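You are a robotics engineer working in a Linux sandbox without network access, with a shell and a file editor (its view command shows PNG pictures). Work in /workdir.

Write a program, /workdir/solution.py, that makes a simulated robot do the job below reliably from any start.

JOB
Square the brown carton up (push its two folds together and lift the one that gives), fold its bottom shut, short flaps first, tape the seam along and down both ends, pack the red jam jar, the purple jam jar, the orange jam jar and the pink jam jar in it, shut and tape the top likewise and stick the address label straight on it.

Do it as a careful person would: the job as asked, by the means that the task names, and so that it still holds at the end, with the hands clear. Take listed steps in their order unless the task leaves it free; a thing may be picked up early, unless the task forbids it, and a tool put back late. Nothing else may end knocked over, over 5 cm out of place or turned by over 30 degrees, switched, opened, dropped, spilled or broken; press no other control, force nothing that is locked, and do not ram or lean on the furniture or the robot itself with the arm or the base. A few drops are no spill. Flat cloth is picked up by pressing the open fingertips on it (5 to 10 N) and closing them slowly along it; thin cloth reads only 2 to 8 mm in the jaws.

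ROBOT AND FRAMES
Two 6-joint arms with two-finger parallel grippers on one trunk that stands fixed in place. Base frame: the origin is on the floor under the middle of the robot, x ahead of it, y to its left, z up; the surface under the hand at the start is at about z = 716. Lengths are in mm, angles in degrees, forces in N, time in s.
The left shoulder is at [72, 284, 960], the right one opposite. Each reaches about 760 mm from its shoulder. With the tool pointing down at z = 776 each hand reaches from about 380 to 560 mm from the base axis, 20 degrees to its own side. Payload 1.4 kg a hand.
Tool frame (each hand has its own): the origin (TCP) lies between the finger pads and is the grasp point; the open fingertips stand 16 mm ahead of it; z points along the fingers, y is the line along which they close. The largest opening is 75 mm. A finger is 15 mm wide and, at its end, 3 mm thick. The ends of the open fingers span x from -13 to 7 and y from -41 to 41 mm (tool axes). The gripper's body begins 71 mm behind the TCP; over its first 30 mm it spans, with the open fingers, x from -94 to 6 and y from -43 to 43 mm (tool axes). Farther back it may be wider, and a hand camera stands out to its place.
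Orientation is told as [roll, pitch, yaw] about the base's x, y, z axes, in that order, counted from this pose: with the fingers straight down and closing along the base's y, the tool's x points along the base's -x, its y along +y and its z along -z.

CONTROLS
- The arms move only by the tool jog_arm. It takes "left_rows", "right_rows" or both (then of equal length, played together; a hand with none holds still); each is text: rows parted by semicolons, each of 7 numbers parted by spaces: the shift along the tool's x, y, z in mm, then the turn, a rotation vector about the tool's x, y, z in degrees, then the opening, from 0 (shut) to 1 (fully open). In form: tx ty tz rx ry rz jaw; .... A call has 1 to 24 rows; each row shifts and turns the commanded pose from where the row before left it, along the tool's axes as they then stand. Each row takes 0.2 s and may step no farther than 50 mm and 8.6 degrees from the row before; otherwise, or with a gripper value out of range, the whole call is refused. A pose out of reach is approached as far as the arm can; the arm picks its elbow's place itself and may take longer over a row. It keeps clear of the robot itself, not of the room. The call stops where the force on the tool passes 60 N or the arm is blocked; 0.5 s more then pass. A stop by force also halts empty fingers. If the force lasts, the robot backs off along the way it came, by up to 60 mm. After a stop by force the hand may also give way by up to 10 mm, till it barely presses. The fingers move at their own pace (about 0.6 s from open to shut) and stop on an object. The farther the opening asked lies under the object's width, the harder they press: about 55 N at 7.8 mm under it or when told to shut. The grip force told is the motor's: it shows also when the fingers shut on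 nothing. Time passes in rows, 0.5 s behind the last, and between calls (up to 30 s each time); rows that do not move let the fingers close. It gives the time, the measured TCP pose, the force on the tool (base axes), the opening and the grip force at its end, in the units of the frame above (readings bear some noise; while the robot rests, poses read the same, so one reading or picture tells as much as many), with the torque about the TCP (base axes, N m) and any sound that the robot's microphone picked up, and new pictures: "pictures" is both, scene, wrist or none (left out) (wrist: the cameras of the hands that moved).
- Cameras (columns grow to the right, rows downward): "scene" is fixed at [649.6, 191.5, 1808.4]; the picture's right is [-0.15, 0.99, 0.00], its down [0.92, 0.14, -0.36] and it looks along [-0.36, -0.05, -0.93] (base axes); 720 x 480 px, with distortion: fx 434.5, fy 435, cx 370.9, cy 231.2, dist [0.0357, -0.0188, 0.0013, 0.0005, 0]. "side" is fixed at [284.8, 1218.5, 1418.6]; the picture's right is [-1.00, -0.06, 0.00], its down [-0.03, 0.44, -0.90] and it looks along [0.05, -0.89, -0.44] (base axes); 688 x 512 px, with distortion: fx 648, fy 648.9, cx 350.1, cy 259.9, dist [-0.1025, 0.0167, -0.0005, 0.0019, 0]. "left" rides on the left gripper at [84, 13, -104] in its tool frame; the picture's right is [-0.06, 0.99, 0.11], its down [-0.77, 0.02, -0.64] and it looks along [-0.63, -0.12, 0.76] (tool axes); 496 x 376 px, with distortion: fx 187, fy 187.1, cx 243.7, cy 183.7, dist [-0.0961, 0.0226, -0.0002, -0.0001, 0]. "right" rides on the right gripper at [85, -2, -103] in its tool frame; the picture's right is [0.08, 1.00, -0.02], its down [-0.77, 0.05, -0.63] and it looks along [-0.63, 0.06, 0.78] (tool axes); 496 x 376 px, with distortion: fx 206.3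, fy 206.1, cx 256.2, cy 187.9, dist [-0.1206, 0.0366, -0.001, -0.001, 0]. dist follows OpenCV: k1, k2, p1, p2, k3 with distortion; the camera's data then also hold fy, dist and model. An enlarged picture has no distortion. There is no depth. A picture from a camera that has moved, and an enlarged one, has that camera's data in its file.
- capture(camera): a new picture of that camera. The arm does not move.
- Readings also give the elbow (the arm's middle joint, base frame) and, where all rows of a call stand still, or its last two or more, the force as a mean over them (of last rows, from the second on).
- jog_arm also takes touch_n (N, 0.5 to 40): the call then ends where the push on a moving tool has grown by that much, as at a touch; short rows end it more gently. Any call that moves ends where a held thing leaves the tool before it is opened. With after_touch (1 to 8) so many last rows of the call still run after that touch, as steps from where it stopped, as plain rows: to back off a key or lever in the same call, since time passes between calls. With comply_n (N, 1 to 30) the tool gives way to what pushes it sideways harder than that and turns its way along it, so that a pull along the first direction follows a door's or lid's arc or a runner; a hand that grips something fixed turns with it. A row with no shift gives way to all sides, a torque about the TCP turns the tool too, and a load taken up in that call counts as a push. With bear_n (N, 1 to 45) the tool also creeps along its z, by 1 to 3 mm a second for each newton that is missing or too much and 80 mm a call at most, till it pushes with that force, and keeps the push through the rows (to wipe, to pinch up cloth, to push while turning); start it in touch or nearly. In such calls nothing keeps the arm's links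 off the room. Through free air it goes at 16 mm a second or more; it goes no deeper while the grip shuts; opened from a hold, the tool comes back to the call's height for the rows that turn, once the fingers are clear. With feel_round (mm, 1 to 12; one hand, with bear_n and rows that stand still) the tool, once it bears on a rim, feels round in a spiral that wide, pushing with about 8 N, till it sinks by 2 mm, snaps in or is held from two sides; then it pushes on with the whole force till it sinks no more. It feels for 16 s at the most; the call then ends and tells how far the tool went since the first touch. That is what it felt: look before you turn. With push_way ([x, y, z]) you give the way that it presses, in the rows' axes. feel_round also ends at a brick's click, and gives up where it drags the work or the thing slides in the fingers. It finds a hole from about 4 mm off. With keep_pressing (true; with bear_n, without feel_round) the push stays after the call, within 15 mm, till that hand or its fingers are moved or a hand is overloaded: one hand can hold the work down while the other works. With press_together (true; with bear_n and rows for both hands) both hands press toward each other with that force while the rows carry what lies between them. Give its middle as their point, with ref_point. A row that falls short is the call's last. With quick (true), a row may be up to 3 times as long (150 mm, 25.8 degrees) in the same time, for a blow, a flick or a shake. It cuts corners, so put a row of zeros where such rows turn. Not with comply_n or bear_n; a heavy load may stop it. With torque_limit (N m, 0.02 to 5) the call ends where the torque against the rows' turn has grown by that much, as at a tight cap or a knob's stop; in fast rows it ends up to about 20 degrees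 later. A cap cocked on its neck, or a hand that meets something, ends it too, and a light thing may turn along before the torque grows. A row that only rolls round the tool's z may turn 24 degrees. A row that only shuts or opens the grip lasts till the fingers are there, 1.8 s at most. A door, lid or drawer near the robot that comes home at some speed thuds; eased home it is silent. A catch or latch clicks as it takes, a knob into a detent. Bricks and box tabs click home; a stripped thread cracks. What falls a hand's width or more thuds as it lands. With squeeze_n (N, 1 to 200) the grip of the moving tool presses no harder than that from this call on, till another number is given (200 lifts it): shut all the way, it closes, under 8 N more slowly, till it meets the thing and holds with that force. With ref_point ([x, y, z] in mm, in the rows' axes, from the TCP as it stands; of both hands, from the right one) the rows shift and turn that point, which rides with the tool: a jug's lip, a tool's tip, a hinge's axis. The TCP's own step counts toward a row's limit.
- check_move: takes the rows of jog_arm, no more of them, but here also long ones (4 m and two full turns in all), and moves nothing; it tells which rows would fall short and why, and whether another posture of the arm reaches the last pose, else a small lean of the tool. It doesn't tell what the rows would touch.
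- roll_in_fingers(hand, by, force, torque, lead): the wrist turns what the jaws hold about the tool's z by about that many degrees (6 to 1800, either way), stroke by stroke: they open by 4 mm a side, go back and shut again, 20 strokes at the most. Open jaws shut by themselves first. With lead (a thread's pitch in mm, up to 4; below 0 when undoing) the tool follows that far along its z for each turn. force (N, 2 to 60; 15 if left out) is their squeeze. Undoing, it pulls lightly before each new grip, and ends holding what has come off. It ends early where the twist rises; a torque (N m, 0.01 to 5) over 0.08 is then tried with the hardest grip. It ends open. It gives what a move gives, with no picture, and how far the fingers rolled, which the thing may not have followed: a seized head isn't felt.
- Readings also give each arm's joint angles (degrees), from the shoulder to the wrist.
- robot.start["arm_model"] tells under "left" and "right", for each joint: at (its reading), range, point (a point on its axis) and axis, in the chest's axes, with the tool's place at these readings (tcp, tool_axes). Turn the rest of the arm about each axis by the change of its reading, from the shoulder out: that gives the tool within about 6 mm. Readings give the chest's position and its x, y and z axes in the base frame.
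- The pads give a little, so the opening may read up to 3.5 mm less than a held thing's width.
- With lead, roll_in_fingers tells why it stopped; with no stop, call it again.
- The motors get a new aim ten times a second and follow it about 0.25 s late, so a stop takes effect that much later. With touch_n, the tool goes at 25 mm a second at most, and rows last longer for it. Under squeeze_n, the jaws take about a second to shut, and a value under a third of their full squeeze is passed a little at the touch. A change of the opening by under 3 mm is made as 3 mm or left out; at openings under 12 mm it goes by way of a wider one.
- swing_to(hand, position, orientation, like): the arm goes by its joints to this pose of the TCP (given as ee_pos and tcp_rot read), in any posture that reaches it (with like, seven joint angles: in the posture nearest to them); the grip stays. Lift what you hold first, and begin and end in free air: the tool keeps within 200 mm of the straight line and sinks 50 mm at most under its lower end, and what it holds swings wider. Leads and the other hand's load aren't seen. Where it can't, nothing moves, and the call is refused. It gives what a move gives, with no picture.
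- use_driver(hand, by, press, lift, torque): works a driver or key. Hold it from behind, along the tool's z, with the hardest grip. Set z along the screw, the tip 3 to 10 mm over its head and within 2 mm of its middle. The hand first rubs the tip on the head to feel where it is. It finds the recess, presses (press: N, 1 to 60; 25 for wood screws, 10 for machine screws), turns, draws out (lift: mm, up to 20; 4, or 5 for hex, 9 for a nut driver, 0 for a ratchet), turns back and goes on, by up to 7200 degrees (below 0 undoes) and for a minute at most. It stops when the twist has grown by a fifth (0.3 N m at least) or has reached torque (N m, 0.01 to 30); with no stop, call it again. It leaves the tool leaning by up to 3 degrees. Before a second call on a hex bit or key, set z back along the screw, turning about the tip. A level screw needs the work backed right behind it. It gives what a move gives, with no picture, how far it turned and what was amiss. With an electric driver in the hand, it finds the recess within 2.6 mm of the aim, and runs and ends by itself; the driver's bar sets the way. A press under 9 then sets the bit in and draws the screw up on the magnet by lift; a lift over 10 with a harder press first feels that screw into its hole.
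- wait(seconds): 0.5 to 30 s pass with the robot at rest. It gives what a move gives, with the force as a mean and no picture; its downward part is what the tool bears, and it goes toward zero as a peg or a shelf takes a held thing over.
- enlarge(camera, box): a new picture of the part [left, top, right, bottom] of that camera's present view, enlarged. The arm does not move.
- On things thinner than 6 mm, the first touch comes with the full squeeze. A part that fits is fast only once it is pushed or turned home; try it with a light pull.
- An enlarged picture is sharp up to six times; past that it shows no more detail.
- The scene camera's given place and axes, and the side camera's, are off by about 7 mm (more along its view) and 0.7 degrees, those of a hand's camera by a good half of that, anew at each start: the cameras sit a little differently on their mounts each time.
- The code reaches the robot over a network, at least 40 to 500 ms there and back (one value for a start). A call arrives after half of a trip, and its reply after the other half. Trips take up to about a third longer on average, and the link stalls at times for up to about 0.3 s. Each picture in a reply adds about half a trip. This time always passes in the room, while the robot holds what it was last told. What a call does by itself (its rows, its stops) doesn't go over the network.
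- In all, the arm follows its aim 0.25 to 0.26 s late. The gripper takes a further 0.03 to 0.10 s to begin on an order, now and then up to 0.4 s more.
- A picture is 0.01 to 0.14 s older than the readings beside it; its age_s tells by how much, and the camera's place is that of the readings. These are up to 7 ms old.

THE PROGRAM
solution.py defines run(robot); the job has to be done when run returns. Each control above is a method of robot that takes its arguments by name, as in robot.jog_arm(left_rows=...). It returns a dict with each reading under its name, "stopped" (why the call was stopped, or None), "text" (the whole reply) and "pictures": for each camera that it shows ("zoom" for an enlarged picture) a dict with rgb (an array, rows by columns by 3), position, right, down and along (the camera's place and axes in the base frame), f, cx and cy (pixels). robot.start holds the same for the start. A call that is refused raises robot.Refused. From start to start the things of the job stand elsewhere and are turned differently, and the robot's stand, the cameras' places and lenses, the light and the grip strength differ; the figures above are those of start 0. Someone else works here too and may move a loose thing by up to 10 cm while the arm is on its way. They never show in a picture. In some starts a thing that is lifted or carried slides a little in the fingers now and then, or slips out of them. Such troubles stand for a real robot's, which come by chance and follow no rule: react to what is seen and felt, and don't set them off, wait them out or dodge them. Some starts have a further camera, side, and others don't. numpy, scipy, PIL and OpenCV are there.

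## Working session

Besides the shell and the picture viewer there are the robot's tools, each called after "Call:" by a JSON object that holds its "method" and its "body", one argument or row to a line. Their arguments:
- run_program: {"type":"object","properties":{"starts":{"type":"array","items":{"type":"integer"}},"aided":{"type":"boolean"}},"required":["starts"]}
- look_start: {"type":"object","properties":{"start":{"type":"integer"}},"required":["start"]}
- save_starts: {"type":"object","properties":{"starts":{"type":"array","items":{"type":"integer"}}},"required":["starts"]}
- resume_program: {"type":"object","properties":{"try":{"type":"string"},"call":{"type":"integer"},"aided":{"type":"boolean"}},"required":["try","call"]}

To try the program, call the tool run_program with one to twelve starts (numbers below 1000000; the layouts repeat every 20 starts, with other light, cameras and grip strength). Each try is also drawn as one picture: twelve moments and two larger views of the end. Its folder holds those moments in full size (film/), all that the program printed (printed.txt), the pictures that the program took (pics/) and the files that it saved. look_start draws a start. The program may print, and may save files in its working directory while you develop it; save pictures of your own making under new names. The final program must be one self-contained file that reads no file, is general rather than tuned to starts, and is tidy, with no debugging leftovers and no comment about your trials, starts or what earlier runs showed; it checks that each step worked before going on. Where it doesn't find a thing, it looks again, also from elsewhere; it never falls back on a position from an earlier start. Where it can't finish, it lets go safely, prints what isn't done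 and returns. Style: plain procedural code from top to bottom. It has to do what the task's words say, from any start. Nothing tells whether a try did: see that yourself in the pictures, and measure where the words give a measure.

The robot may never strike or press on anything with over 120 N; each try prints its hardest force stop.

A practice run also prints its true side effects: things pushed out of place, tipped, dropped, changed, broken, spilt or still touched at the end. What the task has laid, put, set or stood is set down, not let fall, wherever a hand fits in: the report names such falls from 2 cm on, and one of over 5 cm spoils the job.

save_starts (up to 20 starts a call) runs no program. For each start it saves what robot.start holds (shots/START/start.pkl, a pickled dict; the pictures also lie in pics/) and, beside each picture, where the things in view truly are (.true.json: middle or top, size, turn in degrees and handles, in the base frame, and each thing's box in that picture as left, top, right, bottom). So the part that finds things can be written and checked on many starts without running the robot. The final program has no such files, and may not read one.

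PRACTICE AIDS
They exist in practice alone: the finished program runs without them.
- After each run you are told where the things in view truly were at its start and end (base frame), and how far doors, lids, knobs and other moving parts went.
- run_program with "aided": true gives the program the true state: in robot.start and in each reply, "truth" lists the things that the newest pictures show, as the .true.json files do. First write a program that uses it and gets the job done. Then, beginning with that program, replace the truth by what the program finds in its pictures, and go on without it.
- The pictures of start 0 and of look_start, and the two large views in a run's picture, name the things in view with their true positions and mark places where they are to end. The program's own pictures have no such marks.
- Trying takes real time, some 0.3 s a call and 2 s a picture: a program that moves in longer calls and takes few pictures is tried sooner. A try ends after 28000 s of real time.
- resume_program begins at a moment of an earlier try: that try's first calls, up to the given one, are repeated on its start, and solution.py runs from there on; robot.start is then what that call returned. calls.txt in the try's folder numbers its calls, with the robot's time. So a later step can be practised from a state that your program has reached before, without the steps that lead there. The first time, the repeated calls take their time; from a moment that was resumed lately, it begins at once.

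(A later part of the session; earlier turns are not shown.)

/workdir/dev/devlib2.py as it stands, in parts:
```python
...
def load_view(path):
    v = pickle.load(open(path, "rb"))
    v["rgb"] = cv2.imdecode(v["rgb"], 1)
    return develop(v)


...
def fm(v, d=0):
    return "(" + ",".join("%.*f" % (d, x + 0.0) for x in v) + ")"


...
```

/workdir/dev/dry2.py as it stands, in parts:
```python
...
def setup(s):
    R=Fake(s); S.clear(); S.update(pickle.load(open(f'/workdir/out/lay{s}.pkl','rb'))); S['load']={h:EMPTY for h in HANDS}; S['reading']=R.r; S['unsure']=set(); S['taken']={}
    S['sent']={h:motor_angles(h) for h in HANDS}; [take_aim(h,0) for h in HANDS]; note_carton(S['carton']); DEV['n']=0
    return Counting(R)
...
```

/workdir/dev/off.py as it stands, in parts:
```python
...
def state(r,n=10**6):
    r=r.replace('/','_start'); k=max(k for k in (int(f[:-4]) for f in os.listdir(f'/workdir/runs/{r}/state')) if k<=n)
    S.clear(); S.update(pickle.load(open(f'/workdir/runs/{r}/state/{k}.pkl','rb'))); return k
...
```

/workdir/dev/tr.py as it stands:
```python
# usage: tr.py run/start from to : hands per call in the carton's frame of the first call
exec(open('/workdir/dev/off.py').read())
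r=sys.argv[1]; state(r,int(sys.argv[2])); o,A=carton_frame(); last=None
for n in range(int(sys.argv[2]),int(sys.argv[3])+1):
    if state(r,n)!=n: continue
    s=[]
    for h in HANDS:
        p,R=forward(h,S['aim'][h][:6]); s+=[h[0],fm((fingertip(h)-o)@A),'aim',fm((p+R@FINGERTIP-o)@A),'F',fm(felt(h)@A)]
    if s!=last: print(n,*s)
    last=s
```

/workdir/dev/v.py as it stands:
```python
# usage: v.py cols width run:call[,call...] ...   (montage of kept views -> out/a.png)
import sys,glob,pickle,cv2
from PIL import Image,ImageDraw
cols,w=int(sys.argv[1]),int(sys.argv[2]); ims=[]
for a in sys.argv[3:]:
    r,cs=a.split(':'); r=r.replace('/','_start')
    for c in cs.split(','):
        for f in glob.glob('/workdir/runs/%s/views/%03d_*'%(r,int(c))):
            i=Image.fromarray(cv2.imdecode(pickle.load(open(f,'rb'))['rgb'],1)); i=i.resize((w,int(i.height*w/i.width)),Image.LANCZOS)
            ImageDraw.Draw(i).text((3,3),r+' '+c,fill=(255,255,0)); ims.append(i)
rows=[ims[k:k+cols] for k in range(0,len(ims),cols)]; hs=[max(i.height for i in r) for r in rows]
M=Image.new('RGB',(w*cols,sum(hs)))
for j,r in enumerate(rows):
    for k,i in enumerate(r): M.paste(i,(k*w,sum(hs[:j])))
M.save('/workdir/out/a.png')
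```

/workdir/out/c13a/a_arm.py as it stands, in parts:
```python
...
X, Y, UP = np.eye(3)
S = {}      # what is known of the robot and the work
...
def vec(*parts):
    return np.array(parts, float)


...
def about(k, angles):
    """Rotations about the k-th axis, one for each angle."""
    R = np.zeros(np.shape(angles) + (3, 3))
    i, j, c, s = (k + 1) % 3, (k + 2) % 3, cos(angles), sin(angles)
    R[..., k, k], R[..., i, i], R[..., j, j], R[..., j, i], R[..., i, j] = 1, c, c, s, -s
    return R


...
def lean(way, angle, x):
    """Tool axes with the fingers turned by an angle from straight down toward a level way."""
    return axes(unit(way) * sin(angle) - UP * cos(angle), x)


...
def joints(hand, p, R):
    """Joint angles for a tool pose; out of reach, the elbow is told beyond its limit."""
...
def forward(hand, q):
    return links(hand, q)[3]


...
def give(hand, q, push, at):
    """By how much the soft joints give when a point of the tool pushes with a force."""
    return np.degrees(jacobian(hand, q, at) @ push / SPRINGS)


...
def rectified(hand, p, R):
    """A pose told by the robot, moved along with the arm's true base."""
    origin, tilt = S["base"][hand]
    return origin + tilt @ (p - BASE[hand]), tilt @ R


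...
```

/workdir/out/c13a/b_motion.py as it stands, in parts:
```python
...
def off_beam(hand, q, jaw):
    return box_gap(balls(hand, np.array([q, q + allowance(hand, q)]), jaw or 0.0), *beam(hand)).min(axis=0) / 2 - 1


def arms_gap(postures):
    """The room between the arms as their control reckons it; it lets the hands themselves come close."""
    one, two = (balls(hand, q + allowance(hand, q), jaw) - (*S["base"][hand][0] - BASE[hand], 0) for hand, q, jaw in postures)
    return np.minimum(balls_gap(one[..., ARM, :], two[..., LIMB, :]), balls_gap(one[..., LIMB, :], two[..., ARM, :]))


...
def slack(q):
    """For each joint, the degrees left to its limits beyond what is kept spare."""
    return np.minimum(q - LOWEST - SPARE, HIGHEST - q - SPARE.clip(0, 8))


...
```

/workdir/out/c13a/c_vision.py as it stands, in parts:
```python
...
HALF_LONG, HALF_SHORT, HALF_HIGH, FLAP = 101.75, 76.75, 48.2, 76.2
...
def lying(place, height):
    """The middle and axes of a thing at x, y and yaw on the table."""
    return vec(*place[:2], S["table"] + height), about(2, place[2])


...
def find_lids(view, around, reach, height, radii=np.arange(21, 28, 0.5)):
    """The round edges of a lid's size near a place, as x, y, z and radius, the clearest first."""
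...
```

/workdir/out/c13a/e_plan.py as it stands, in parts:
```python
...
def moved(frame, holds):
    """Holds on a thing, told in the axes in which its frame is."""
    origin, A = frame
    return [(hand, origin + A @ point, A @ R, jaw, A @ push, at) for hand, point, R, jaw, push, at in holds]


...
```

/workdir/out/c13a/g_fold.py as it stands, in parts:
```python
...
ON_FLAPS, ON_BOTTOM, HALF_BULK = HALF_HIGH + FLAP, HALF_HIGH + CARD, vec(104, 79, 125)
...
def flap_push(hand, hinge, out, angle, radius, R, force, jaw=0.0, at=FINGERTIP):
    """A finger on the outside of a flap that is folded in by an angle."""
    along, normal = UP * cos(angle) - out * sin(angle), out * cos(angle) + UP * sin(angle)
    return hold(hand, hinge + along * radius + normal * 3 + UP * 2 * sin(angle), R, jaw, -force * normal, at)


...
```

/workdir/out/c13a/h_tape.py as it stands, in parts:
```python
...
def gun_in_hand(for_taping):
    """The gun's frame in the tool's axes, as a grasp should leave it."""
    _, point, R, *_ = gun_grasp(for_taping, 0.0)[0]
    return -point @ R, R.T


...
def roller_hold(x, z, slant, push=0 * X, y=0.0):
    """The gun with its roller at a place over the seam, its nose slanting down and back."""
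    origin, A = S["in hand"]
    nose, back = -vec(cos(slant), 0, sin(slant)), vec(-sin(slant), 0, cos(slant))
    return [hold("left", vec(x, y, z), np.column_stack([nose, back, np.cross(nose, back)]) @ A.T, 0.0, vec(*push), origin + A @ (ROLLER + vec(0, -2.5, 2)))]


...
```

```bash
cd /workdir && dev/l 087 533 40 | head -24 | cut -c1-200;  for s in 32 34 40; do echo "-- $s"; grep -E "heard|@ (press|half|wall|cut)" runs/087_start$s/log.txt | cut -c1-150 | sed 's/gun.*roller/roller/; s/R (.*//; s/ *>> heard://' | tr '\n' ' '; done; grep -h LID runs/087*/log.txt | cut -c1-80 | head -24
```

```text
== 40
[533]    >> heard: rip
[533]    lag (-6,-2,4)
[534] @ press gun (-149,-7,148) y-9 t89 carton (-6,4,-2) y0 in hand (5,5,2) roller (-116,2,3) F (4,1,2) R (23,16,50) g21.9 ['rip', 'rip', 'snap', 'rip']
[534]    !! ARMS 12 / 14 0
[535]    >> left hand out of reach, approached as far as the arm can: row 12 (row 12: the arm would meet the other arm; short by 4.0 mm and 1.0 degrees)
[535]    >> heard: rip, rip
[535]    !! ARMS 1 / 2 1
[536]    >> left hand out of reach, approached as far as the arm can: row 1 (row 1: the arm would meet the other arm; short by 9.0 mm and 6.0 degrees)
[536]    lag (-15,9,2)
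[536]    !! ARMS 4 / 5 1
[537]    >> left hand out of reach, approached as far as the arm can: row 1 (row 1: the arm would meet the other arm; short by 3.0 mm and 1.0 degrees)
[537]    !! ARMS 3 / 4 1
[538]    >> left hand out of reach, approached as far as the arm can: row 1 (row 1: the arm would meet the other arm; short by 8.0 mm and 3.0 degrees)
[538]    !! ARMS 2 / 3 1
[539]    >> left hand out of reach, approached as far as the arm can: row 1 (row 1: the arm would meet the other arm; short by 13.0 mm and 5.0 degrees)
[539] TROUBLE row 1 (row 1: the arm would meet the other arm; short by 13.0 mm and 5.0 degrees) shut_and_tape:2127 tape_seam:1816 tape_near_half:1784 home_in:1164 work:1141 move:375 play:263
[539]    !! ARMS 1 / 2 -2
[540]    >> left hand out of reach, approached as far as the arm can: row 1 (row 1: the arm would meet the other arm; short by 6.0 mm and 1.0 degrees)
[540]    !! ARMS 2 / 7 -1
[541]    >> left hand out of reach, approached as far as the arm can: row 1 (row 1: the arm would meet the other arm; short by 8.0 mm and 0.0 degrees)
[541]    !! ARMS 1 / 6 -1
[542]    >> left hand out of reach, approached as far as the arm can: row 1 (row 1: the arm would meet the other arm; short by 19.0 mm and 0.0 degrees)
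[542]    !! ARMS 1 / 5 0
-- 32
[231] @ press roller (-116,-1,9) F (4,-0,-0)  [232] rip, rip [236] rip [237] rip, rip [238] @ half roller (-23,-4,62) F (1,-0,-7)  [241] rip, rip, rip, rip [242] rip [243] rip [245] @ wall roller (115,2,38) F (-5,-1,-0)  [246] rip [247] snap [248] @ cut roller (113,6,3) F (-4,-1,1)  [523] rip [524] @ press roller (-115,1,7) F (4,-0,-0)  [525] rip, rip [526] rip [527] rip, rip [528] @ half roller (-22,-2,62) F (0,-0,-6)  [531] rip, rip [532] rip, rip [534] rip [535] @ wall roller (116,-0,41) F (-4,-1,-0)  [536] rip [537] snap, rip, snap [538] @ cut roller (116,4,3) F (-5,-1,-0)  -- 34
[224] rip [225] @ press roller (-116,0,7) F (4,0,0)  [226] rip [227] rip [228] rip, rip [229] @ half roller (-27,-1,62) F (1,-0,-6)  [232] rip, rip, rip [233] rip, rip [235] rip [236] @ wall roller (116,0,39) F (-4,-0,0)  [237] rip [238] snap [239] @ cut roller (112,4,2) F (-5,-1,1)  -- 40
[242] rip [243] @ press roller (-115,-0,7) F (4,-0,-0)  [244] rip, rip [245] rip [246] rip, rip [247] @ half roller (-26,1,62) F (0,-1,-6)  [250] rip, rip, rip [251] rip [252] rip [254] @ wall roller (116,0,38) F (-4,-0,-0)  [255] rip [256] snap [257] @ cut roller (111,5,5) F (-4,-0,0)  [503] rip [504] @ press roller (-116,4,3) F (4,-1,-0)  [505] snap, rip, rip [506] rip, rip, rip [507] @ half roller (-23,-0,62) F (0,-0,-6)  [508] rip [509] snap [533] rip [534] @ press roller (-116,2,3) F (4,1,2)  [535] rip, rip [550] snap [296] LID 0.62 (436.0,-519.0,782.7,23.5) #0 ERR (3,-6,2)
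[331] LID 0.64 (434.0,-452.0,782.1,24.0) #1 ERR (3,-3,1)
[366] LID 0.55 (374.0,-434.0,782.3,23.0) #2 ERR (2,-3,1)
[393] LID 0.61 (354.0,-513.0,783.0,23.5) #3 ERR (3,-3,2)
[413] LID 0.52 (406.0,-106.2,784.5,23.0) #3 ERR (-1,-1,2)
[307] LID 0.81 (527.0,-428.0,786.0,24.0) #0 ERR (-1,17,1)
[319] LID 0.78 (527.0,-429.0,786.0,24.0) #0 ERR (-1,16,1)
[331] LID 0.80 (527.0,-427.0,786.3,24.0) #0 ERR (-1,18,1)
[343] LID 0.82 (527.0,-429.0,786.3,24.0) #0 ERR (-1,16,1)
[359] LID 0.77 (527.0,-429.0,786.3,24.0) #0 ERR (-1,16,1)
[371] LID 0.79 (526.0,-428.0,786.7,24.0) #0 ERR (-2,17,2)
[383] LID 0.79 (527.0,-428.0,786.3,24.0) #0 ERR (-1,17,1)
[395] LID 0.77 (528.0,-429.0,786.0,24.0) #0 ERR (0,16,1)
[411] LID 0.81 (527.0,-429.0,786.3,24.0) #0 ERR (-1,16,1)
[423] LID 0.79 (527.0,-429.0,786.0,24.0) #0 ERR (-1,16,1)
[435] LID 0.79 (527.0,-429.0,786.7,24.0) #0 ERR (-1,16,2)
[447] LID 0.79 (528.0,-429.0,786.3,24.0) #0 ERR (0,16,1)
[304] LID 0.88 (198.0,-473.0,794.9,25.5) #0 ERR (-2,0,3)
[326] LID 0.49 (411.8,67.0,795.3,25.0) #0 ERR (1,-0,1)
[339] LID 0.82 (274.0,-471.0,795.2,25.5) #1 ERR (-2,-1,3)
[360] LID 0.60 (452.5,19.4,795.3,25.5) #1 ERR (-3,0,1)
[375] LID 0.82 (200.0,-359.0,796.0,25.5) #2 ERR (-4,0,4)
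[398] LID 0.52 (344.9,6.9,796.7,25.0) #2 ERR (-1,-0,3)
[403] LID 0.81 (294.0,-367.0,796.7,26.0) #3 ERR (-3,2,5)
```

```bash
cd /workdir && python3 dev/v.py 2 640 087/34:307 087/40:516 && sed -n '/^def find_lids/,/^def [a-z_]*(.*):$/p' src/c_vision.py | head -50
```

```text
def find_lids(view, around, reach, height, radii=np.arange(21, 28, 0.5)):
    """The round edges of a lid's size near a place, as x, y, z and radius, the clearest first."""
    steps, (x, y), found = np.arange(-reach, reach + 1.0), np.mgrid[-30:31, -30:31], []
    points = table_grid(around[0] + steps, around[1] + steps, height)
    light = cv2.GaussianBlur(np.log(sample(view["rgb"], project(view, points)) + 10), (0, 0), 0.6)
    edges = np.nan_to_num(((np.gradient(light, axis=0) + 1j * np.gradient(light, axis=1)) ** 2).sum(axis=2))
    edges /= np.abs(edges) + 0.01
    for radius in radii:
        ring = np.exp(-(np.hypot(x, y) - radius) ** 2 + 2j * np.arctan2(y, x))
        score = (cv2.filter2D(edges.real, -1, ring.real) + cv2.filter2D(edges.imag, -1, ring.imag)) / np.abs(ring).sum()
        peaks = (score > 0.48) & (score == cv2.dilate(score, np.ones((9, 9))))
        found += [(value, *point, radius) for value, point in zip(score[peaks], points[peaks])]
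    lids = []
    for value, *lid in sorted(found, reverse=True):
        if all(norm(known[:2] - lid[:2]) > 40 for known in lids):
            tell_lid(view, value, lid)  #DEV
            lids.append(vec(*lid))
    return lids


def largest_patch(mask):
```

View /workdir/out/a.png

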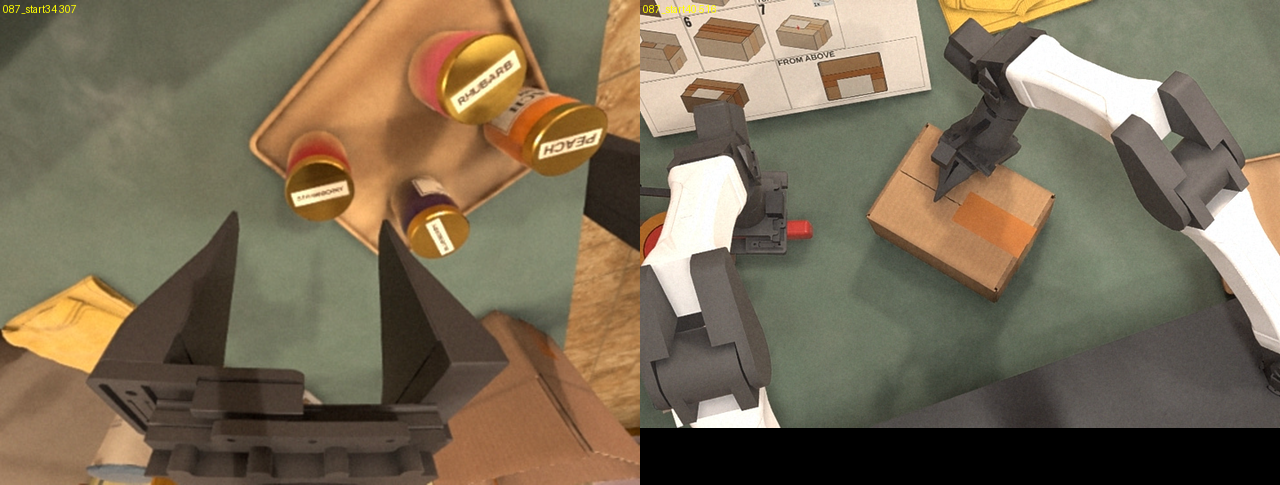

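```bash
cd /workdir && grep -E "calib" runs/087_start3[24]/log.txt | cut -c1-420; sed -n '/^def camera_pose/,/^def project/p' src/c_vision.py; dev/l 087 119 34 | grep -E "see|feeler|>>|!!" | grep -v heard | cut -c1-150 | head -30; cat dev/off.py | head -50
```

```text
runs/087_start32/log.txt:[55] calib (436.4,-87.3,715.4,-86.7) (1,1,1,1,2,2,2,2,1,2,1,1,1,1,1,1,1,1,1,2,1,1,1,1,2) scale 1.012 (-0.6,0.5,0.4,1.6,-2.3,3.8,8.4,-6.1,2.0,-0.1,-0.8,-2.9,1.7,1.6,-0.1,0.3,0.5) (0.2,0.3,0.4,-3.5,0.0,0.0,-12.6,-2.0,4.8,-0.2,-0.9,-0.6,1.0,0.2,0.0,-0.2,-0.2)
runs/087_start32/log.txt:[55] calib (436.1,-87.3,715.4,-86.7) (1,1,1,1,2,3,2,2,2,2,1,1,1,1,1,1,1,1,1,2,1,1,1,1,2) scale 1.012 (-0.6,0.5,0.4,1.6,-2.3,3.8,8.7,-5.9,2.2,-0.1,-0.7,-2.8,1.8,1.6,-0.1,0.3,0.5) (0.2,0.3,0.4,-3.5,0.0,0.0,-12.7,-2.2,4.6,-0.2,-0.9,-0.6,1.1,0.2,0.0,-0.2,-0.2)
runs/087_start34/log.txt:[55] calib (448.9,1.0,717.6,-75.3) (1,1,1,1,1,2,3,1,1,2,2,1,1,1,1,1,1,1,2,2,2,1,1,1,1) scale 1.012 (-0.5,0.2,0.2,2.9,-1.4,-1.0,11.5,0.5,-1.0,-0.2,-0.7,2.8,2.0,-6.0,-0.2,0.0,-0.1) (1.1,0.5,-0.1,-2.8,4.8,2.4,-13.4,4.7,2.2,0.2,-0.9,1.4,-2.8,7.9,-0.4,0.1,0.1)
runs/087_start34/log.txt:[55] calib (448.9,1.0,717.6,-75.3) (1,1,1,1,1,2,3,1,1,2,2,1,1,1,1,1,1,1,2,2,2,1,1,1,1) scale 1.012 (-0.6,0.1,0.2,2.9,-1.4,-1.0,11.6,0.5,-0.7,-0.2,-0.6,2.8,2.0,-6.0,-0.2,0.0,-0.1) (1.1,0.5,-0.1,-2.8,4.8,2.3,-13.5,4.9,1.9,0.2,-0.9,1.3,-2.6,7.8,-0.4,0.1,0.1)
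def camera_pose(view):
    """Where a camera truly was, by what is known of the joints' and the mounts' errors."""
    camera, (eye, A) = view["camera"], view["told"]
    eye, A = eye + A @ S["mount"][camera][:3], A @ from_rotvec(S["mount"][camera][3:])
    if camera in HANDS:
        q = view["arms"][camera][0]
        (told, true), (T, R) = forward(camera, np.array([q, q + misread(camera, q)]))
        eye, A = rectified(camera, eye, A)
        eye, A = true + R @ T.T @ (eye - told), R @ T.T @ A
    return eye, A


def develop(view):
    """Adds the camera's true pose, the arms, and the colours as they differ from the table's."""
    view["eye"], view["axes"] = camera_pose(view)
    spheres = np.vstack([balls(hand, q + misread(hand, q), jaw) for hand, (q, jaw) in view["arms"].items()])
    view["balls"] = spheres[norm(spheres[:, :3] - view["eye"]) > spheres[:, 3] + 30]
    light = np.log(cv2.GaussianBlur(view["rgb"].astype(np.float32), (0, 0), 0.8) + 4)
    hues = np.dstack([light[..., 0] - light[..., 1], light[..., 1] - light[..., 2], light.mean(axis=2)])
    view["tint"] = S["tint"].get(view["camera"], vec(-0.07, 0.2, 4.6))
    seen = sample(hues, project(view, table_grid(np.arange(280, 620, 8), np.arange(-400, 500, 8))))
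    seen = seen[np.abs(seen - view["tint"]) @ vec(1, 0.3, 0.1) < (0.1 if view["camera"] in S["tint"] else 0.3)]
    if len(seen) > 300:
        cool = seen[:, 0] - seen[:, 1] / 3
        view["tint"] = np.median(seen[np.abs(cool - np.percentile(cool, 25)) < 0.04], axis=0)
    view["hues"] = hues - view["tint"]
    return view


def table_grid(xs, ys, height=0.0):
    return np.stack(np.meshgrid(xs, ys, [S["table"] + height], indexing="ij"), axis=-1)[:, :, 0]


def project(view, points):
[121] see 1 (475,34,718) y-68 sk92 (0,1,-38,0)(0,1,2,1) (0.90) sd2.5 ERR (-1,2,0) y0 sk0 (0,0,1,0)(-1,_,2,1)
[134] see 3 (409,66,840) y20 sk88 (0,0,0,0)(-35,1,0,-1) (0.81) sd0.7 ERR (-2,0,1) y0 sk0 (0,_,-1,0)(4,0,0,0)
[138] see 3 (409,66,840) y20 sk88 (0,0,0,0)(-38,2,0,-2) (0.59,0.59) sd0.8 ERR (-3,1,1) y0 sk-1 (_,-1,_,0)(1,1,0,-1)
[150] see 3 (396,65,840) y32 sk91 (0,0,0,0)(-38,0,0,-1) (0.90) sd0.6 ERR (-2,1,1) y1 sk0 (0,_,_,0)(1,0,0,-1)
[154] see 3 (396,64,840) y32 sk90 (0,0,0,0)(-39,-3,0,0) (0.78,0.78) sd0.6 ERR (-2,0,1) y0 sk0 (_,-1,_,0)(0,-3,0,0)
[174] see 1 (396,67,840) y33 sk91 (0,0,0,0)(-39,87,0,90) (0.96) sd1.9 ERR (-2,1,1) y0 sk0 (-1,_,_,0)(0,-2,0,-2)
[176] see 1 (396,67,840) y33 sk91 (0,0,0,0)(-39,87,0,91) (0.95) sd1.8 ERR (-2,1,1) y0 sk0 (-1,_,_,0)(0,-3,0,-2)
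[180] see 2 (397,66,840) y33 sk92 (0,0,0,0)(-40,87,1,93) (0.77,0.77) sd1.3 ERR (-1,-1,1) y0 sk1 (-2,-1,_,_)(-1,-8,1,-2)
[190]    !! HANDS 9 / 12 -10
[192]    !! HANDS 6 / 29 -9
[205] see 1 (390,76,840) y33 sk91 (0,0,0,0)(90,90,90,90) (0.97) sd1.4 ERR (-3,1,1) y0 sk0 (-9,_,6,_)(0,0,0,0)
[211] see 1 (388,77,840) y33 sk90 (0,0,0,0)(90,90,90,90) (0.81) sd1.3 ERR (-3,1,2) y0 sk-1 (_,-1,6,_)(2,0,0,0)
[229]    !! HANDS 12 / 37 -11
[253] see 3 (392,71,840) y34 sk91 (0,0,0,0)(90,90,90,90) (0.95,0.82) sd0.7 ERR (0,1,1) y0 sk0 (-2,_,_,0)(0,0,0,0)
[257] see 3 (391,68,840) y35 sk91 (0,0,0,0)(89,90,89,90) (0.56,0.56) sd1.2 ERR (-1,-2,1) y1 sk0 (-2,_,-2,_)(-1,0,-1,0)
[267] see 3 (387,50,767) y32 sk89 (90,90,90,90)(1,0,1,0) (0.93) sd0.7 ERR (-1,0,2) y0 sk1 (0,_,0,0)(-1,1,-1,-1)
[270] feeler (-2,-1,-6)
[275] see 3 (388,51,767) y32 sk90 (90,90,90,90)(1,0,0,0) (0.92) sd0.8 ERR (-1,1,2) y1 sk1 (0,_,0,0)(0,1,-1,-1)
[279] see 3 (387,49,767) y32 sk89 (90,90,90,90)(1,1,2,-2) (0.54,0.54) sd1.5 ERR (-1,0,2) y0 sk0 (_,0,_,0)(0,1,0,-3)
[283] see 3 (387,50,767) y32 sk89 (90,90,90,90)(2,0,1,1) (0.95) sd0.7 ERR (-1,1,2) y0 sk0 (0,_,0,0)(0,1,0,0)
[295] see 3 (400,66,767) y31 sk90 (90,90,90,90)(2,1,1,1) (0.94) sd0.8 ERR (-1,2,2) y1 sk1 (0,_,_,0)(1,1,-1,1)
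import glob,sys,os
for _f in sorted(glob.glob('/workdir/src/[a-y]_*.py'))+['/workdir/dev/devlib2.py']: exec(compile(open(_f).read(),_f,'exec'))
os.makedirs('/tmp/w',exist_ok=True); os.chdir('/tmp/w'); os.system('rm -rf /tmp/w/my /tmp/w/log.txt /tmp/w/moves.pkl')
def read_pose(h): return vec(*S['reading'][h+'_ee_pos']),Rotation.from_euler('xyz',S['reading'][h+'_tcp_rot'],degrees=True).as_matrix()@DOWN_POSE
def loads(f):
    with open(f,'rb') as fh:
        while True:
            try: yield pickle.load(fh)
            except EOFError: return
class Fake:
    Refused=Exception
    def __init__(s,n):
        s.start=pickle.load(open('/workdir/shots/%d/start.pkl'%n,'rb')); s.r=dict(s.start); S['reading']=s.r; s.p={h:read_pose(h) for h in HANDS}
    def capture(s,camera):
        pic=dict(s.start['pictures'][camera])
        if camera in HANDS:
            k=S['reading']; S['reading']=s.start; p0,R0=read_pose(camera); S['reading']=k; p,R=s.p[camera]; D=R@R0.T
            pic['position']=p+D@(pic['position']-p0)
            for k in ('right','down','along'): pic[k]=D@pic[k]
        return dict(s.r,pictures={camera:pic})
    def enlarge(s,camera,box): return dict(s.r,pictures={'zoom':s.start['pictures'][camera]})
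    def wait(s,seconds): s.r['clock']+=seconds; return dict(s.r)
    def jog_arm(s,**k):
        for h in HANDS:
            if h+'_rows' not in k: continue
            rows=np.array([r.split() for r in k[h+'_rows'].split(';')],float); assert len(rows)<=24 and norm(rows[:,:3]).max()<=50 and norm(rows[:,3:6]).max()<=8.6,rows
            p,R=s.p[h]
            for r in rows: p,R=p+R@r[:3],R@from_rotvec(r[3:6])
            s.p[h]=p,R; s.r[h+'_ee_pos']=list(p); s.r[h+'_tcp_rot']=list(Rotation.from_matrix(R@DOWN_POSE).as_euler('xyz',degrees=True)); s.r[h+'_finger_gap']=75*r[6]
        s.r['clock']+=len(rows)*.2+.8; s.r['text']='clock'
        return dict(s.r)
def state(r,n=10**6):
    r=r.replace('/','_start'); k=max(k for k in (int(f[:-4]) for f in os.listdir(f'/workdir/runs/{r}/state')) if k<=n)
    S.clear(); S.update(pickle.load(open(f'/workdir/runs/{r}/state/{k}.pkl','rb'))); return k
def pair(a,b):
    g=norm(a[:,None,:3]-b[None,:,:3])-a[:,None,3]-b[None,:,3]; return '%.0f%s'%(g.min(),fm(np.unravel_index(g.argmin(),g.shape)))
def onto(a,slabs):
    g=np.array([box_gap(a[:,None],*s) for s in zip(*slabs)]); return ' '.join('s%d:%.0f(b%d)'%(k,x.min(),x.argmin()) for k,x in enumerate(g) if x.min()<15)
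```

```bash
cd /workdir && sed -n '1,/^def camera_pose/p' src/c_vision.py; sed -n '305,309p' runs/087_start34/calls.txt | cut -c1-100; ls runs/087_start34/pics | sed -n '100,104p'; python3 - <<'E'
import json,glob
for s in (32,34,38,40):
    f=sorted(glob.glob(f'/workdir/runs/087_start{s}/pics/*right*.json'))
    print(s,[json.load(open(x)).get('age_s') for x in f[:30:3]])
E
```

```text
# ---------------------------------------------------------------- pictures

def look(robot, camera, around=None, reach=250.0):
    """A picture with all that is needed to measure in it; the scene camera can enlarge the part around a point."""
    if around is None:
        picture = robot.capture(camera=camera)["pictures"][camera]
    else:
        whole = S["scene"]
        pixels = project(whole, around + reach * np.vstack([np.eye(3), -np.eye(3)]) @ whole["axes"].T)
        box = np.clip([pixels.min(axis=0), pixels.max(axis=0)], 0, whole["rgb"].shape[1::-1])
        picture = robot.enlarge(camera=camera, box=[int(edge) for edge in box.ravel()])["pictures"]["zoom"]
    view = {"camera": camera, "rgb": picture["rgb"], "middle": vec(picture["cx"], picture["cy"]),
            "focal": vec(picture["f"], picture.get("fy", picture["f"])), "dist": vec(*picture.get("dist", np.zeros(5))),
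            "told": (vec(*picture["position"]), np.column_stack([picture[key] for key in ("right", "down", "along")])),
            "arms": {hand: (motor_angles(hand), opening(hand) / 75) for hand in HANDS}}
    keep_view(view)  #DEV
    return develop(view)


def camera_pose(view):
305 565.9 s capture
306 572.3 s jog_arm
307 572.3 s capture
308 576.8 s jog_arm
309 576.8 s capture
124_zoom.png
127_zoom.json
127_zoom.png
129_zoom.json
129_zoom.png
32 [0.036, 0.028, 0.038, 0.045, 0.044, 0.037, 0.032, 0.047, 0.031, 0.049]
34 [0.038, 0.021, 0.032, 0.019, 0.025, 0.03, 0.017, 0.015, 0.034, 0.021]
38 [0.032, 0.035, 0.021, 0.016, 0.022, 0.022, 0.032, 0.037, 0.039]
40 [0.026, 0.042, 0.052, 0.028, 0.031, 0.021, 0.03, 0.022, 0.043, 0.031]
```

```bash
cd /workdir && sed -n '/^def keep_view/,/^def /p' dev/devlib2.py; cat > /tmp/a.py <<'E'
exec(open('/workdir/dev/off.py').read())
state('087/34',307)
print(os.listdir('/workdir/runs/087_start34')[:20], os.listdir('/workdir/runs/087_start34/my')[:5])
E
python3 /tmp/a.py; cat dev/v.py
```

```text
def keep_view(view):
    view["n"], view["truth"] = DEV["n"], DEV["truth"]
    if DEV["keep"]:
        os.makedirs("views", exist_ok=True)
        v = dict(view, rgb=cv2.imencode(".jpg", view["rgb"], [cv2.IMWRITE_JPEG_QUALITY, 97, cv2.IMWRITE_JPEG_SAMPLING_FACTOR, cv2.IMWRITE_JPEG_SAMPLING_FACTOR_444])[1], truth=DEV["truth"])
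        pickle.dump(v, open("views/%03d_%s.pkl" % (DEV["n"], view["camera"]), "wb"))


def load_view(path):
# usage: v.py cols width run:call[,call...] ...   (montage of kept views -> out/a.png)
import sys,glob,pickle,cv2
from PIL import Image,ImageDraw
cols,w=int(sys.argv[1]),int(sys.argv[2]); ims=[]
for a in sys.argv[3:]:
    r,cs=a.split(':'); r=r.replace('/','_start')
    for c in cs.split(','):
        for f in glob.glob('/workdir/runs/%s/views/%03d_*'%(r,int(c))):
            i=Image.fromarray(cv2.imdecode(pickle.load(open(f,'rb'))['rgb'],1)); i=i.resize((w,int(i.height*w/i.width)),Image.LANCZOS)
            ImageDraw.Draw(i).text((3,3),r+' '+c,fill=(255,255,0)); ims.append(i)
rows=[ims[k:k+cols] for k in range(0,len(ims),cols)]; hs=[max(i.height for i in r) for r in rows]
M=Image.new('RGB',(w*cols,sum(hs)))
for j,r in enumerate(rows):
    for k,i in enumerate(r): M.paste(i,(k*w,sum(hs[:j])))
M.save('/workdir/out/a.png')Traceback (most recent call last):
  File "/tmp/a.py", line 3, in <module>
    print(os.listdir('/workdir/runs/087_start34')[:20], os.listdir('/workdir/runs/087_start34/my')[:5])
                                                        ~~~~~~~~~~^^^^^^^^^^^^^^^^^^^^^^^^^^^^^^^^
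FileNotFoundError: [Errno 2] No such file or directory: '/workdir/runs/087_start34/my'
```

```bash
cd /workdir && cat > /tmp/a.py <<'E'
exec(open('/workdir/dev/off.py').read())
state('087/34',307)
for n in (301,303,305,307,319):
    f=glob.glob('/workdir/runs/087_start34/views/%03d_*'%n)
    if not f: continue
    v=load_view(f[0]); q=v['arms']['right'][0]
    p,R=forward('right',q); e,A=rectified('right',*v['told'])
    print(n,fm(q,1),'cam in tool',fm((e-p)@R,1),'tcp',fm(p),'eye',fm(v['eye']))
    print('   ',[fm(l) for l in find_lids(v,vec(450,-420),130,70)])
E
python3 /tmp/a.py | grep -v LID; python3 dev/tr.py 087/34 306 306 | cut -c1-400
```

```text
301 (-58.4,15.4,148.4,-20.2,24.5,75.7) cam in tool (86.6,-5.9,-110.3) tcp (332,-436,912) eye (247,-393,982)
    ['(364,-405,786,24)', '(414,-467,786,24)', '(527,-445,786,24)', '(458,-367,786,23)']
303 (11.7,11.0,163.1,-69.6,139.5,94.8) cam in tool (86.7,-6.4,-110.6) tcp (424,-317,939) eye (401,-191,953)
    ['(361,-405,786,24)', '(411,-467,786,24)', '(457,-367,786,24)', '(524,-444,786,24)']
305 (-16.6,60.6,42.1,75.1,92.6,99.9) cam in tool (87.0,-6.2,-110.8) tcp (556,-409,863) eye (596,-327,950)
    ['(524,-446,786,24)', '(407,-469,786,24)', '(454,-365,786,24)', '(357,-404,786,24)']
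307 (-13.2,67.6,29.4,85.9,85.9,-74.5) cam in tool (87.0,-6.1,-110.6) tcp (519,-436,857) eye (489,-518,959)
    ['(527,-428,786,24)', '(358,-392,786,24)', '(454,-350,786,24)', '(409,-455,786,24)']
319 (-13.2,67.1,29.4,86.1,85.8,-74.6) cam in tool (86.8,-6.0,-110.6) tcp (519,-437,861) eye (489,-518,963)
    ['(527,-429,786,24)', '(358,-393,786,24)', '(455,-351,786,24)', '(409,-455,786,24)']
306 l (69,319,237) aim (67,320,239) F (-0,-0,1) r (-156,-424,73) aim (-156,-424,74) F (1,-1,-0)
```

```bash
cd /workdir && dev/rs "087/34@307" 'def L(t):
    v = look(robot, "right"); log(t, fm(v["arms"]["right"][0], 1)); find_lids(v, vec(527, -440), 40, 70)
robot.wait(seconds=2); L("rest")
p, R = forward("right", S["aim"]["right"][:6])
for d in (Y, -Y, -X, UP):
    move(robot, right=[(p + 40 * d, R, 1.0), (p, R, 1.0)]); L(fm(d))
q = S["aim"]["right"][:6].copy()
for roll in (-30, 15, 60, 100, 60, 15, -30, -72, -110):
    q[5] = roll
    play(robot, {"right": [np.r_[q, 1.0]]}); robot.wait(seconds=1); L("roll")'
```

```text
[(572.3, '087_start34', 307)]
```

Call:
{"method": "resume_program", "body": {
  "try": "087_start34",
  "call": 307,
  "aided": true
}}

```text
start 34: the program ran to its end; ended at 614 s after 37 calls; force stops 0; side effects: none; picture: runs/088_start34/film.png
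truly, at the start (base frame, mm): brown carton middle [450.0, 0.0, 717.0], turned -75.0 degrees; jam jar middle [528.0, -445.0, 753.0], turned 168.0 degrees; brown carton inside top [409.0, -10.0, 794.0], turned -75.0 degrees; jam jar middle [460.0, -366.0, 753.0], turned -82.0 degrees; jam jar middle [366.0, -404.0, 753.0], turned -10.0 degrees; jam jar middle [414.0, -466.0, 753.0], turned -165.0 degrees; address label middle [540.0, 400.0, 790.0], turned -119.0 degrees; label feeder middle [563.0, 387.0, 753.0], turned -119.0 degrees; red tape gun middle [476.0, 210.0, 744.0], turned 16.0 degrees; hand towel middle [360.0, -872.0, 876.0], its own corners [[221.0, -1107.0, 876.0], [519.0, -1088.0, 876.0], [495.0, -646.0, 876.0], [196.0, -665.0, 876.0]], 100% lying open; soap bar drawer middle [387.0, -807.0, 771.0], slid to 0.0 (shut 0.0, open 270.0); jar tray middle [447.0, -422.0, 721.0], turned -161.0 degrees; piston middle [566.0, 416.0, 564.0], turned -89.0 degrees
truly, at the end (base frame, mm): brown carton middle [482.0, -66.0, 765.0], turned -149.0 degrees; jam jar middle [528.0, -445.0, 753.0], turned 168.0 degrees; brown carton inside top [443.0, 0.0, 723.0], turned -149.0 degrees; jam jar middle [460.0, -366.0, 753.0], turned -82.0 degrees; jam jar middle [366.0, -404.0, 753.0], turned -10.0 degrees; jam jar middle [414.0, -466.0, 753.0], turned -165.0 degrees; address label middle [540.0, 400.0, 790.0], turned -119.0 degrees; jar tray middle [447.0, -422.0, 721.0], turned -161.0 degrees; red tape gun middle [362.0, 434.0, 744.0], turned -45.0 degrees; brown carton back top flap middle [401.0, 63.0, 851.0], turned to 1.4 degrees (shut 90.0, open 0.0); brown carton back wall middle [400.0, 64.0, 765.0], turned to 91.3 degrees (shut 90.0, open 0.0); label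 feeder middle [563.0, 387.0, 753.0], turned -119.0 degrees; brown carton left top flap middle [529.0, 51.0, 848.0], turned to 0.2 degrees (shut 90.0, open 0.0); moth block drawer middle [711.0, -800.0, 771.0], slid to 0.0 (shut 0.0, open 270.0); soap bar drawer middle [387.0, -807.0, 771.0], slid to 0.0 (shut 0.0, open 270.0); brown carton front top flap middle [481.0, -65.0, 851.0], turned to 1.5 degrees (shut 90.0, open 0.0)
truly, parts that move: soap bar drawer slides from 0 (shut) to 270 (open) mm: 0 at the start, 0 to 0 on the way, 0 at the end; brown carton right bottom flap turns from 90 (shut) to 0 (open) degrees: -0 at the start, -0.4 to 99.6 on the way, 89.9 at the end; brown carton back bottom flap turns from 90 (shut) to 0 (open) degrees: 0 at the start, -80.2 to 90.3 on the way, 90.2 at the end; brown carton left wall turns from 90 (shut) to 0 (open) degrees: 2 at the start, 2 to 135 on the way, 88.7 at the end; brown carton left bottom flap turns from 90 (shut) to 0 (open) degrees: 0 at the start, -3.3 to 98.4 on the way, 89.9 at the end; brown carton left top flap turns from 90 (shut) to 0 (open) degrees: 0 at the start, -0.5 to 0.6 on the way, 0.2 at the end; brown carton back wall turns from 90 (shut) to 0 (open) degrees: 178 at the start, 45 to 178 on the way, 91.3 at the end; brown carton front bottom flap turns from 90 (shut) to 0 (open) degrees: 0 at the start, -0.1 to 90.3 on the way, 90.2 at the end
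calls 344 real 964
```

```bash
cd /workdir; dev/l 088 0 34 | cut -c1-100 | paste - - | sed 's/LID.*ERR//'
```

```text
== 34	[309] rest (-13.2,67.6,29.4,85.9,85.9,-74.5)
[309]  (0,17,1)	[311] (0,1,0) (-12.9,66.2,31.5,84.9,86.0,-74.3)
[311]  (-1,13,1)	[311]    !! LIMIT right 2 / 7 [-16.5  75.1  14.4  90.3  90.4 -76.7]
[313] (0,-1,0) (-13.2,66.3,31.7,84.6,86.0,-75.0)	[313]  (0,15,1)
[315] (-1,0,0) (-12.9,65.4,33.0,83.8,86.0,-75.0)	[315]  (-1,12,1)
[315]    !! LIMIT right 2 / 7 [-12.2  70.   15.   90.7  90.4 -72.4]	[317] (0,0,1) (-13.0,66.9,29.8,85.8,85.9,-74.6)
[317]  (0,16,1)	[320] roll (-13.2,66.7,31.0,85.1,85.7,-32.5)
[320]  (4,11,1)	[323] roll (-13.1,66.9,30.2,85.4,85.5,12.7)
[323]  (4,6,1)	[326] roll (-13.1,67.1,29.9,85.7,85.5,57.8)
[326]  (2,2,1)	[329] roll (-13.2,66.5,31.3,84.8,85.4,97.6)
[329]  (-4,0,1)	[332] roll (-13.0,68.2,28.1,86.7,85.6,57.9)
[332]  (1,2,1)	[335] roll (-13.0,67.9,27.6,86.9,85.7,13.1)
[335]  (5,7,1)	[338] roll (-12.9,67.7,27.7,86.9,85.8,-31.9)
[338]  (3,13,1)	[341] roll (-13.0,67.4,30.0,85.7,85.8,-74.1)
[341]  (0,16,1)	[344] roll (-13.1,67.1,30.5,85.1,85.8,-111.9)
[344]  (-6,15,1)	
```

```bash
cd /workdir && ls runs/087_start40/views | tail -22 | tr '\n' ' '; python3 dev/tr.py 087/40 501 506 | cut -c1-200; python3 dev/tr.py 087/40 240 246 | cut -c1-100
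```

```text
485_scene.pkl 486_left.pkl 487_scene.pkl 489_scene.pkl 492_scene.pkl 493_scene.pkl 499_left.pkl 504_scene.pkl 507_scene.pkl 515_left.pkl 516_scene.pkl 518_scene.pkl 521_scene.pkl 522_scene.pkl 528_left.pkl 534_scene.pkl 558_scene.pkl 559_left.pkl 560_right.pkl 562_scene.pkl 563_left.pkl 564_right.pkl 501 l (-142,15,259) aim (-143,14,262) F (-0,-0,0) r (29,10,50) aim (-8,-12,-27) F (1,1,-15)
502 l (-137,-25,191) aim (-137,-26,193) F (-1,-0,0) r (29,10,50) aim (-8,-12,-27) F (1,1,-15)
503 l (-121,-21,189) aim (-88,-18,185) F (5,4,2) r (29,10,50) aim (-8,-12,-27) F (1,1,-16)
505 l (-91,-24,254) aim (-91,-21,253) F (-0,5,1) r (29,10,50) aim (-8,-12,-27) F (1,1,-15)
506 l (-7,-22,248) aim (-6,-2,192) F (1,1,-5) r (29,10,50) aim (-8,-12,-27) F (1,1,-15)
240 l (-142,15,259) aim (-143,14,262) F (-0,-1,-0) r (25,11,50) aim (-5,-17,-31) F (0,0,-15)
241 l (-142,-21,196) aim (-143,-21,194) F (-0,-1,-0) r (25,11,50) aim (-5,-17,-31) F (0,0,-15)
242 l (-119,-21,194) aim (-90,-20,191) F (5,1,0) r (28,11,50) aim (-5,-17,-31) F (-0,-0,-15)
244 l (-88,-21,253) aim (-88,-21,253) F (-0,0,-0) r (30,10,50) aim (-5,-17,-31) F (-0,-0,-15)
245 l (-75,-20,249) aim (-72,-5,189) F (0,-2,-6) r (30,10,50) aim (-5,-17,-31) F (-0,-0,-15)
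246 l (-6,-20,248) aim (-4,-9,196) F (1,-2,-6) r (30,10,50) aim (-5,-17,-31) F (-0,-0,-15)
```

```bash
cd /workdir && cat > /tmp/a.py <<'E'
import sys; sys.argv=['x']; __name__='x'
exec(open('/workdir/dev/dry2.py').read())
leaned=lambda *a:None
SP={0:(410,20,36),3:(400,-30,36),11:(380,-50,36),13:(400,20,40),15:(450,30,32),1:(430,-40,28),10:(400,70,36),16:(440,-30,32)}
def ev(wx,ln,F,x,sl,dy,roll=0):
    out=[]
    for s,sp in SP.items():
        setup(s); S["in hand"]=gun_in_hand(True); G=[];B=[];K=[];T=[]
        for H in (ON_FLAPS,ON_BOTTOM):
            way=vec(wx,1,0); rh=flap_push("right", vec(x, -HALF_SHORT, HALF_HIGH), -Y, 90, 87, lean(way, ln, about(2,roll)@way), F)
            for at in [(-115,z,sl,(5,0,1)) for z in (7,42,55)]+[(-135,60,sl,0*X,25)]:
                hs=moved(lying(vec(*sp)+(0,0,dy),H),roller_hold(*at)+[rh])
                raw=[(h,(q:=joints(h,pt-R@a,R))+give(h,q,pu,a),j) for h,pt,R,j,pu,a in hs]
                G.append(arms_gap(raw)); B.append([off_beam(*r)*2 for r in raw]); K.append([slack(r[1]).min() for r in raw])
        out.append((min(G),*np.min(B,0),*np.min(K,0)))
    out=np.array(out); print((wx,ln,F,x,sl,dy,roll),'arms',fm(out[:,0]),'beam',fm(out[:,1:3].min(0)),'slack',fm(out[:,3:].min(0)))
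ev(.21,39,16,30,82,0); ev(.21,39,16,30,82,4); ev(.21,39,16,30,82,-4); ev(.21,39,16,30,88,0);ev(.21,39,16,30,92,0); ev(0,39,16,30,82,0); ev(-.3,39,16,30,82,0); ev(.5,39,16,30,82,0); ev(.21,46,16,30,82,0); ev(.21,39,11,30,82,0); ev(.21,39,16,15,82,0)
E
python3 /tmp/a.py
```

```text
(0.21, 39, 16, 30, 82, 0, 0) arms (36,30,34,40,40,36,52,37) beam (18,28) slack (9,5)
(0.21, 39, 16, 30, 82, 4, 0) arms (26,18,23,24,28,26,39,22) beam (18,21) slack (10,-15)
(0.21, 39, 16, 30, 82, -4, 0) arms (46,39,44,52,49,46,61,51) beam (18,32) slack (8,8)
(0.21, 39, 16, 30, 88, 0, 0) arms (27,23,26,29,29,27,40,29) beam (13,28) slack (9,5)
(0.21, 39, 16, 30, 92, 0, 0) arms (24,20,26,24,24,24,35,25) beam (10,28) slack (8,5)
(0, 39, 16, 30, 82, 0, 0) arms (20,4,19,18,39,19,34,17) beam (18,14) slack (9,-22)
(-0.3, 39, 16, 30, 82, 0, 0) arms (11,-8,-3,12,34,5,38,9) beam (18,14) slack (9,-37)
(0.5, 39, 16, 30, 82, 0, 0) arms (51,45,47,48,51,54,61,49) beam (18,40) slack (9,-6)
(0.21, 46, 16, 30, 82, 0, 0) arms (38,28,39,41,43,38,53,39) beam (18,26) slack (9,10)
(0.21, 39, 11, 30, 82, 0, 0) arms (42,35,37,43,40,43,56,43) beam (18,29) slack (9,5)
(0.21, 39, 16, 15, 82, 0, 0) arms (44,37,40,46,43,46,58,46) beam (18,33) slack (9,12)
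```

```bash
cd /workdir && python3 - <<'E'
s=open('/tmp/a.py').read()
s=s.replace('''[(-115,z,sl,(5,0,1)) for z in (7,42,55)]+[(-135,60,sl,0*X,25)]''','''[(-115,z,sl,(5,0,1)) for z in (7,42,55)]+[(-135,60,sl,0*X,25),(-135,7,sl),(-112,60,sl,(3,0,.5)),(-105,62,sl,(2,0,.3)),(-97,64,sl,(1,0,0)),(-90,66,sl)]''')
s=s.replace('''G=[];''','''o,A=S["in hand"]; S["load"]["left"]=(np.zeros((0,4)),4*UP,o+A@vec(16,-15,0)); G=[];''')
s=s[:s.index('ev(.21,39,16,30,82,0); ')]+'''
for a in [(.21,39,16,30,82,0),(.21,39,16,30,76,0),(.21,39,16,30,70,0),(.21,39,16,30,90,0),(.4,39,16,30,82,0),(.4,42,16,22,82,0),(.5,42,16,22,82,0),(.6,42,16,22,82,0),(.4,39,14,22,82,0),(.4,39,14,22,82,0,20),(.4,39,14,22,82,0,-20),(.21,39,16,30,82,0,-30),(.21,39,16,30,82,0,30)]: ev(*a)
'''
open('/tmp/a.py','w').write(s)
E
python3 /tmp/a.py
```

```text
(0.21, 39, 16, 30, 82, 0, 0) arms (15,6,5,15,9,15,27,15) beam (-7,28) slack (8,5)
(0.21, 39, 16, 30, 76, 0, 0) arms (21,15,18,23,18,25,36,24) beam (2,28) slack (9,5)
(0.21, 39, 16, 30, 70, 0, 0) arms (32,23,26,35,32,36,49,35) beam (12,28) slack (9,5)
(0.21, 39, 16, 30, 90, 0, 0) arms (9,-7,-3,3,5,11,21,2) beam (-19,28) slack (8,5)
(0.4, 39, 16, 30, 82, 0, 0) arms (27,14,23,27,26,27,44,24) beam (-7,37) slack (8,0)
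(0.4, 42, 16, 22, 82, 0, 0) arms (32,19,27,33,34,31,49,30) beam (-7,39) slack (8,0)
(0.5, 42, 16, 22, 82, 0, 0) arms (38,22,30,41,41,37,54,35) beam (-7,42) slack (8,-7)
(0.6, 42, 16, 22, 82, 0, 0) arms (41,26,34,39,44,41,56,41) beam (-7,44) slack (8,-13)
(0.4, 39, 14, 22, 82, 0, 0) arms (34,18,27,35,36,34,51,31) beam (-7,40) slack (8,0)
(0.4, 39, 14, 22, 82, 0, 20) arms (27,15,23,26,24,27,43,24) beam (-7,36) slack (8,22)
(0.4, 39, 14, 22, 82, 0, -20) arms (37,23,32,35,42,37,52,38) beam (-7,43) slack (8,-27)
(0.21, 39, 16, 30, 82, 0, -30) arms (23,11,20,23,20,23,39,20) beam (-7,36) slack (8,-26)
(0.21, 39, 16, 30, 82, 0, 30) arms (7,-5,-7,4,2,6,17,1) beam (-7,15) slack (8,-18)
```

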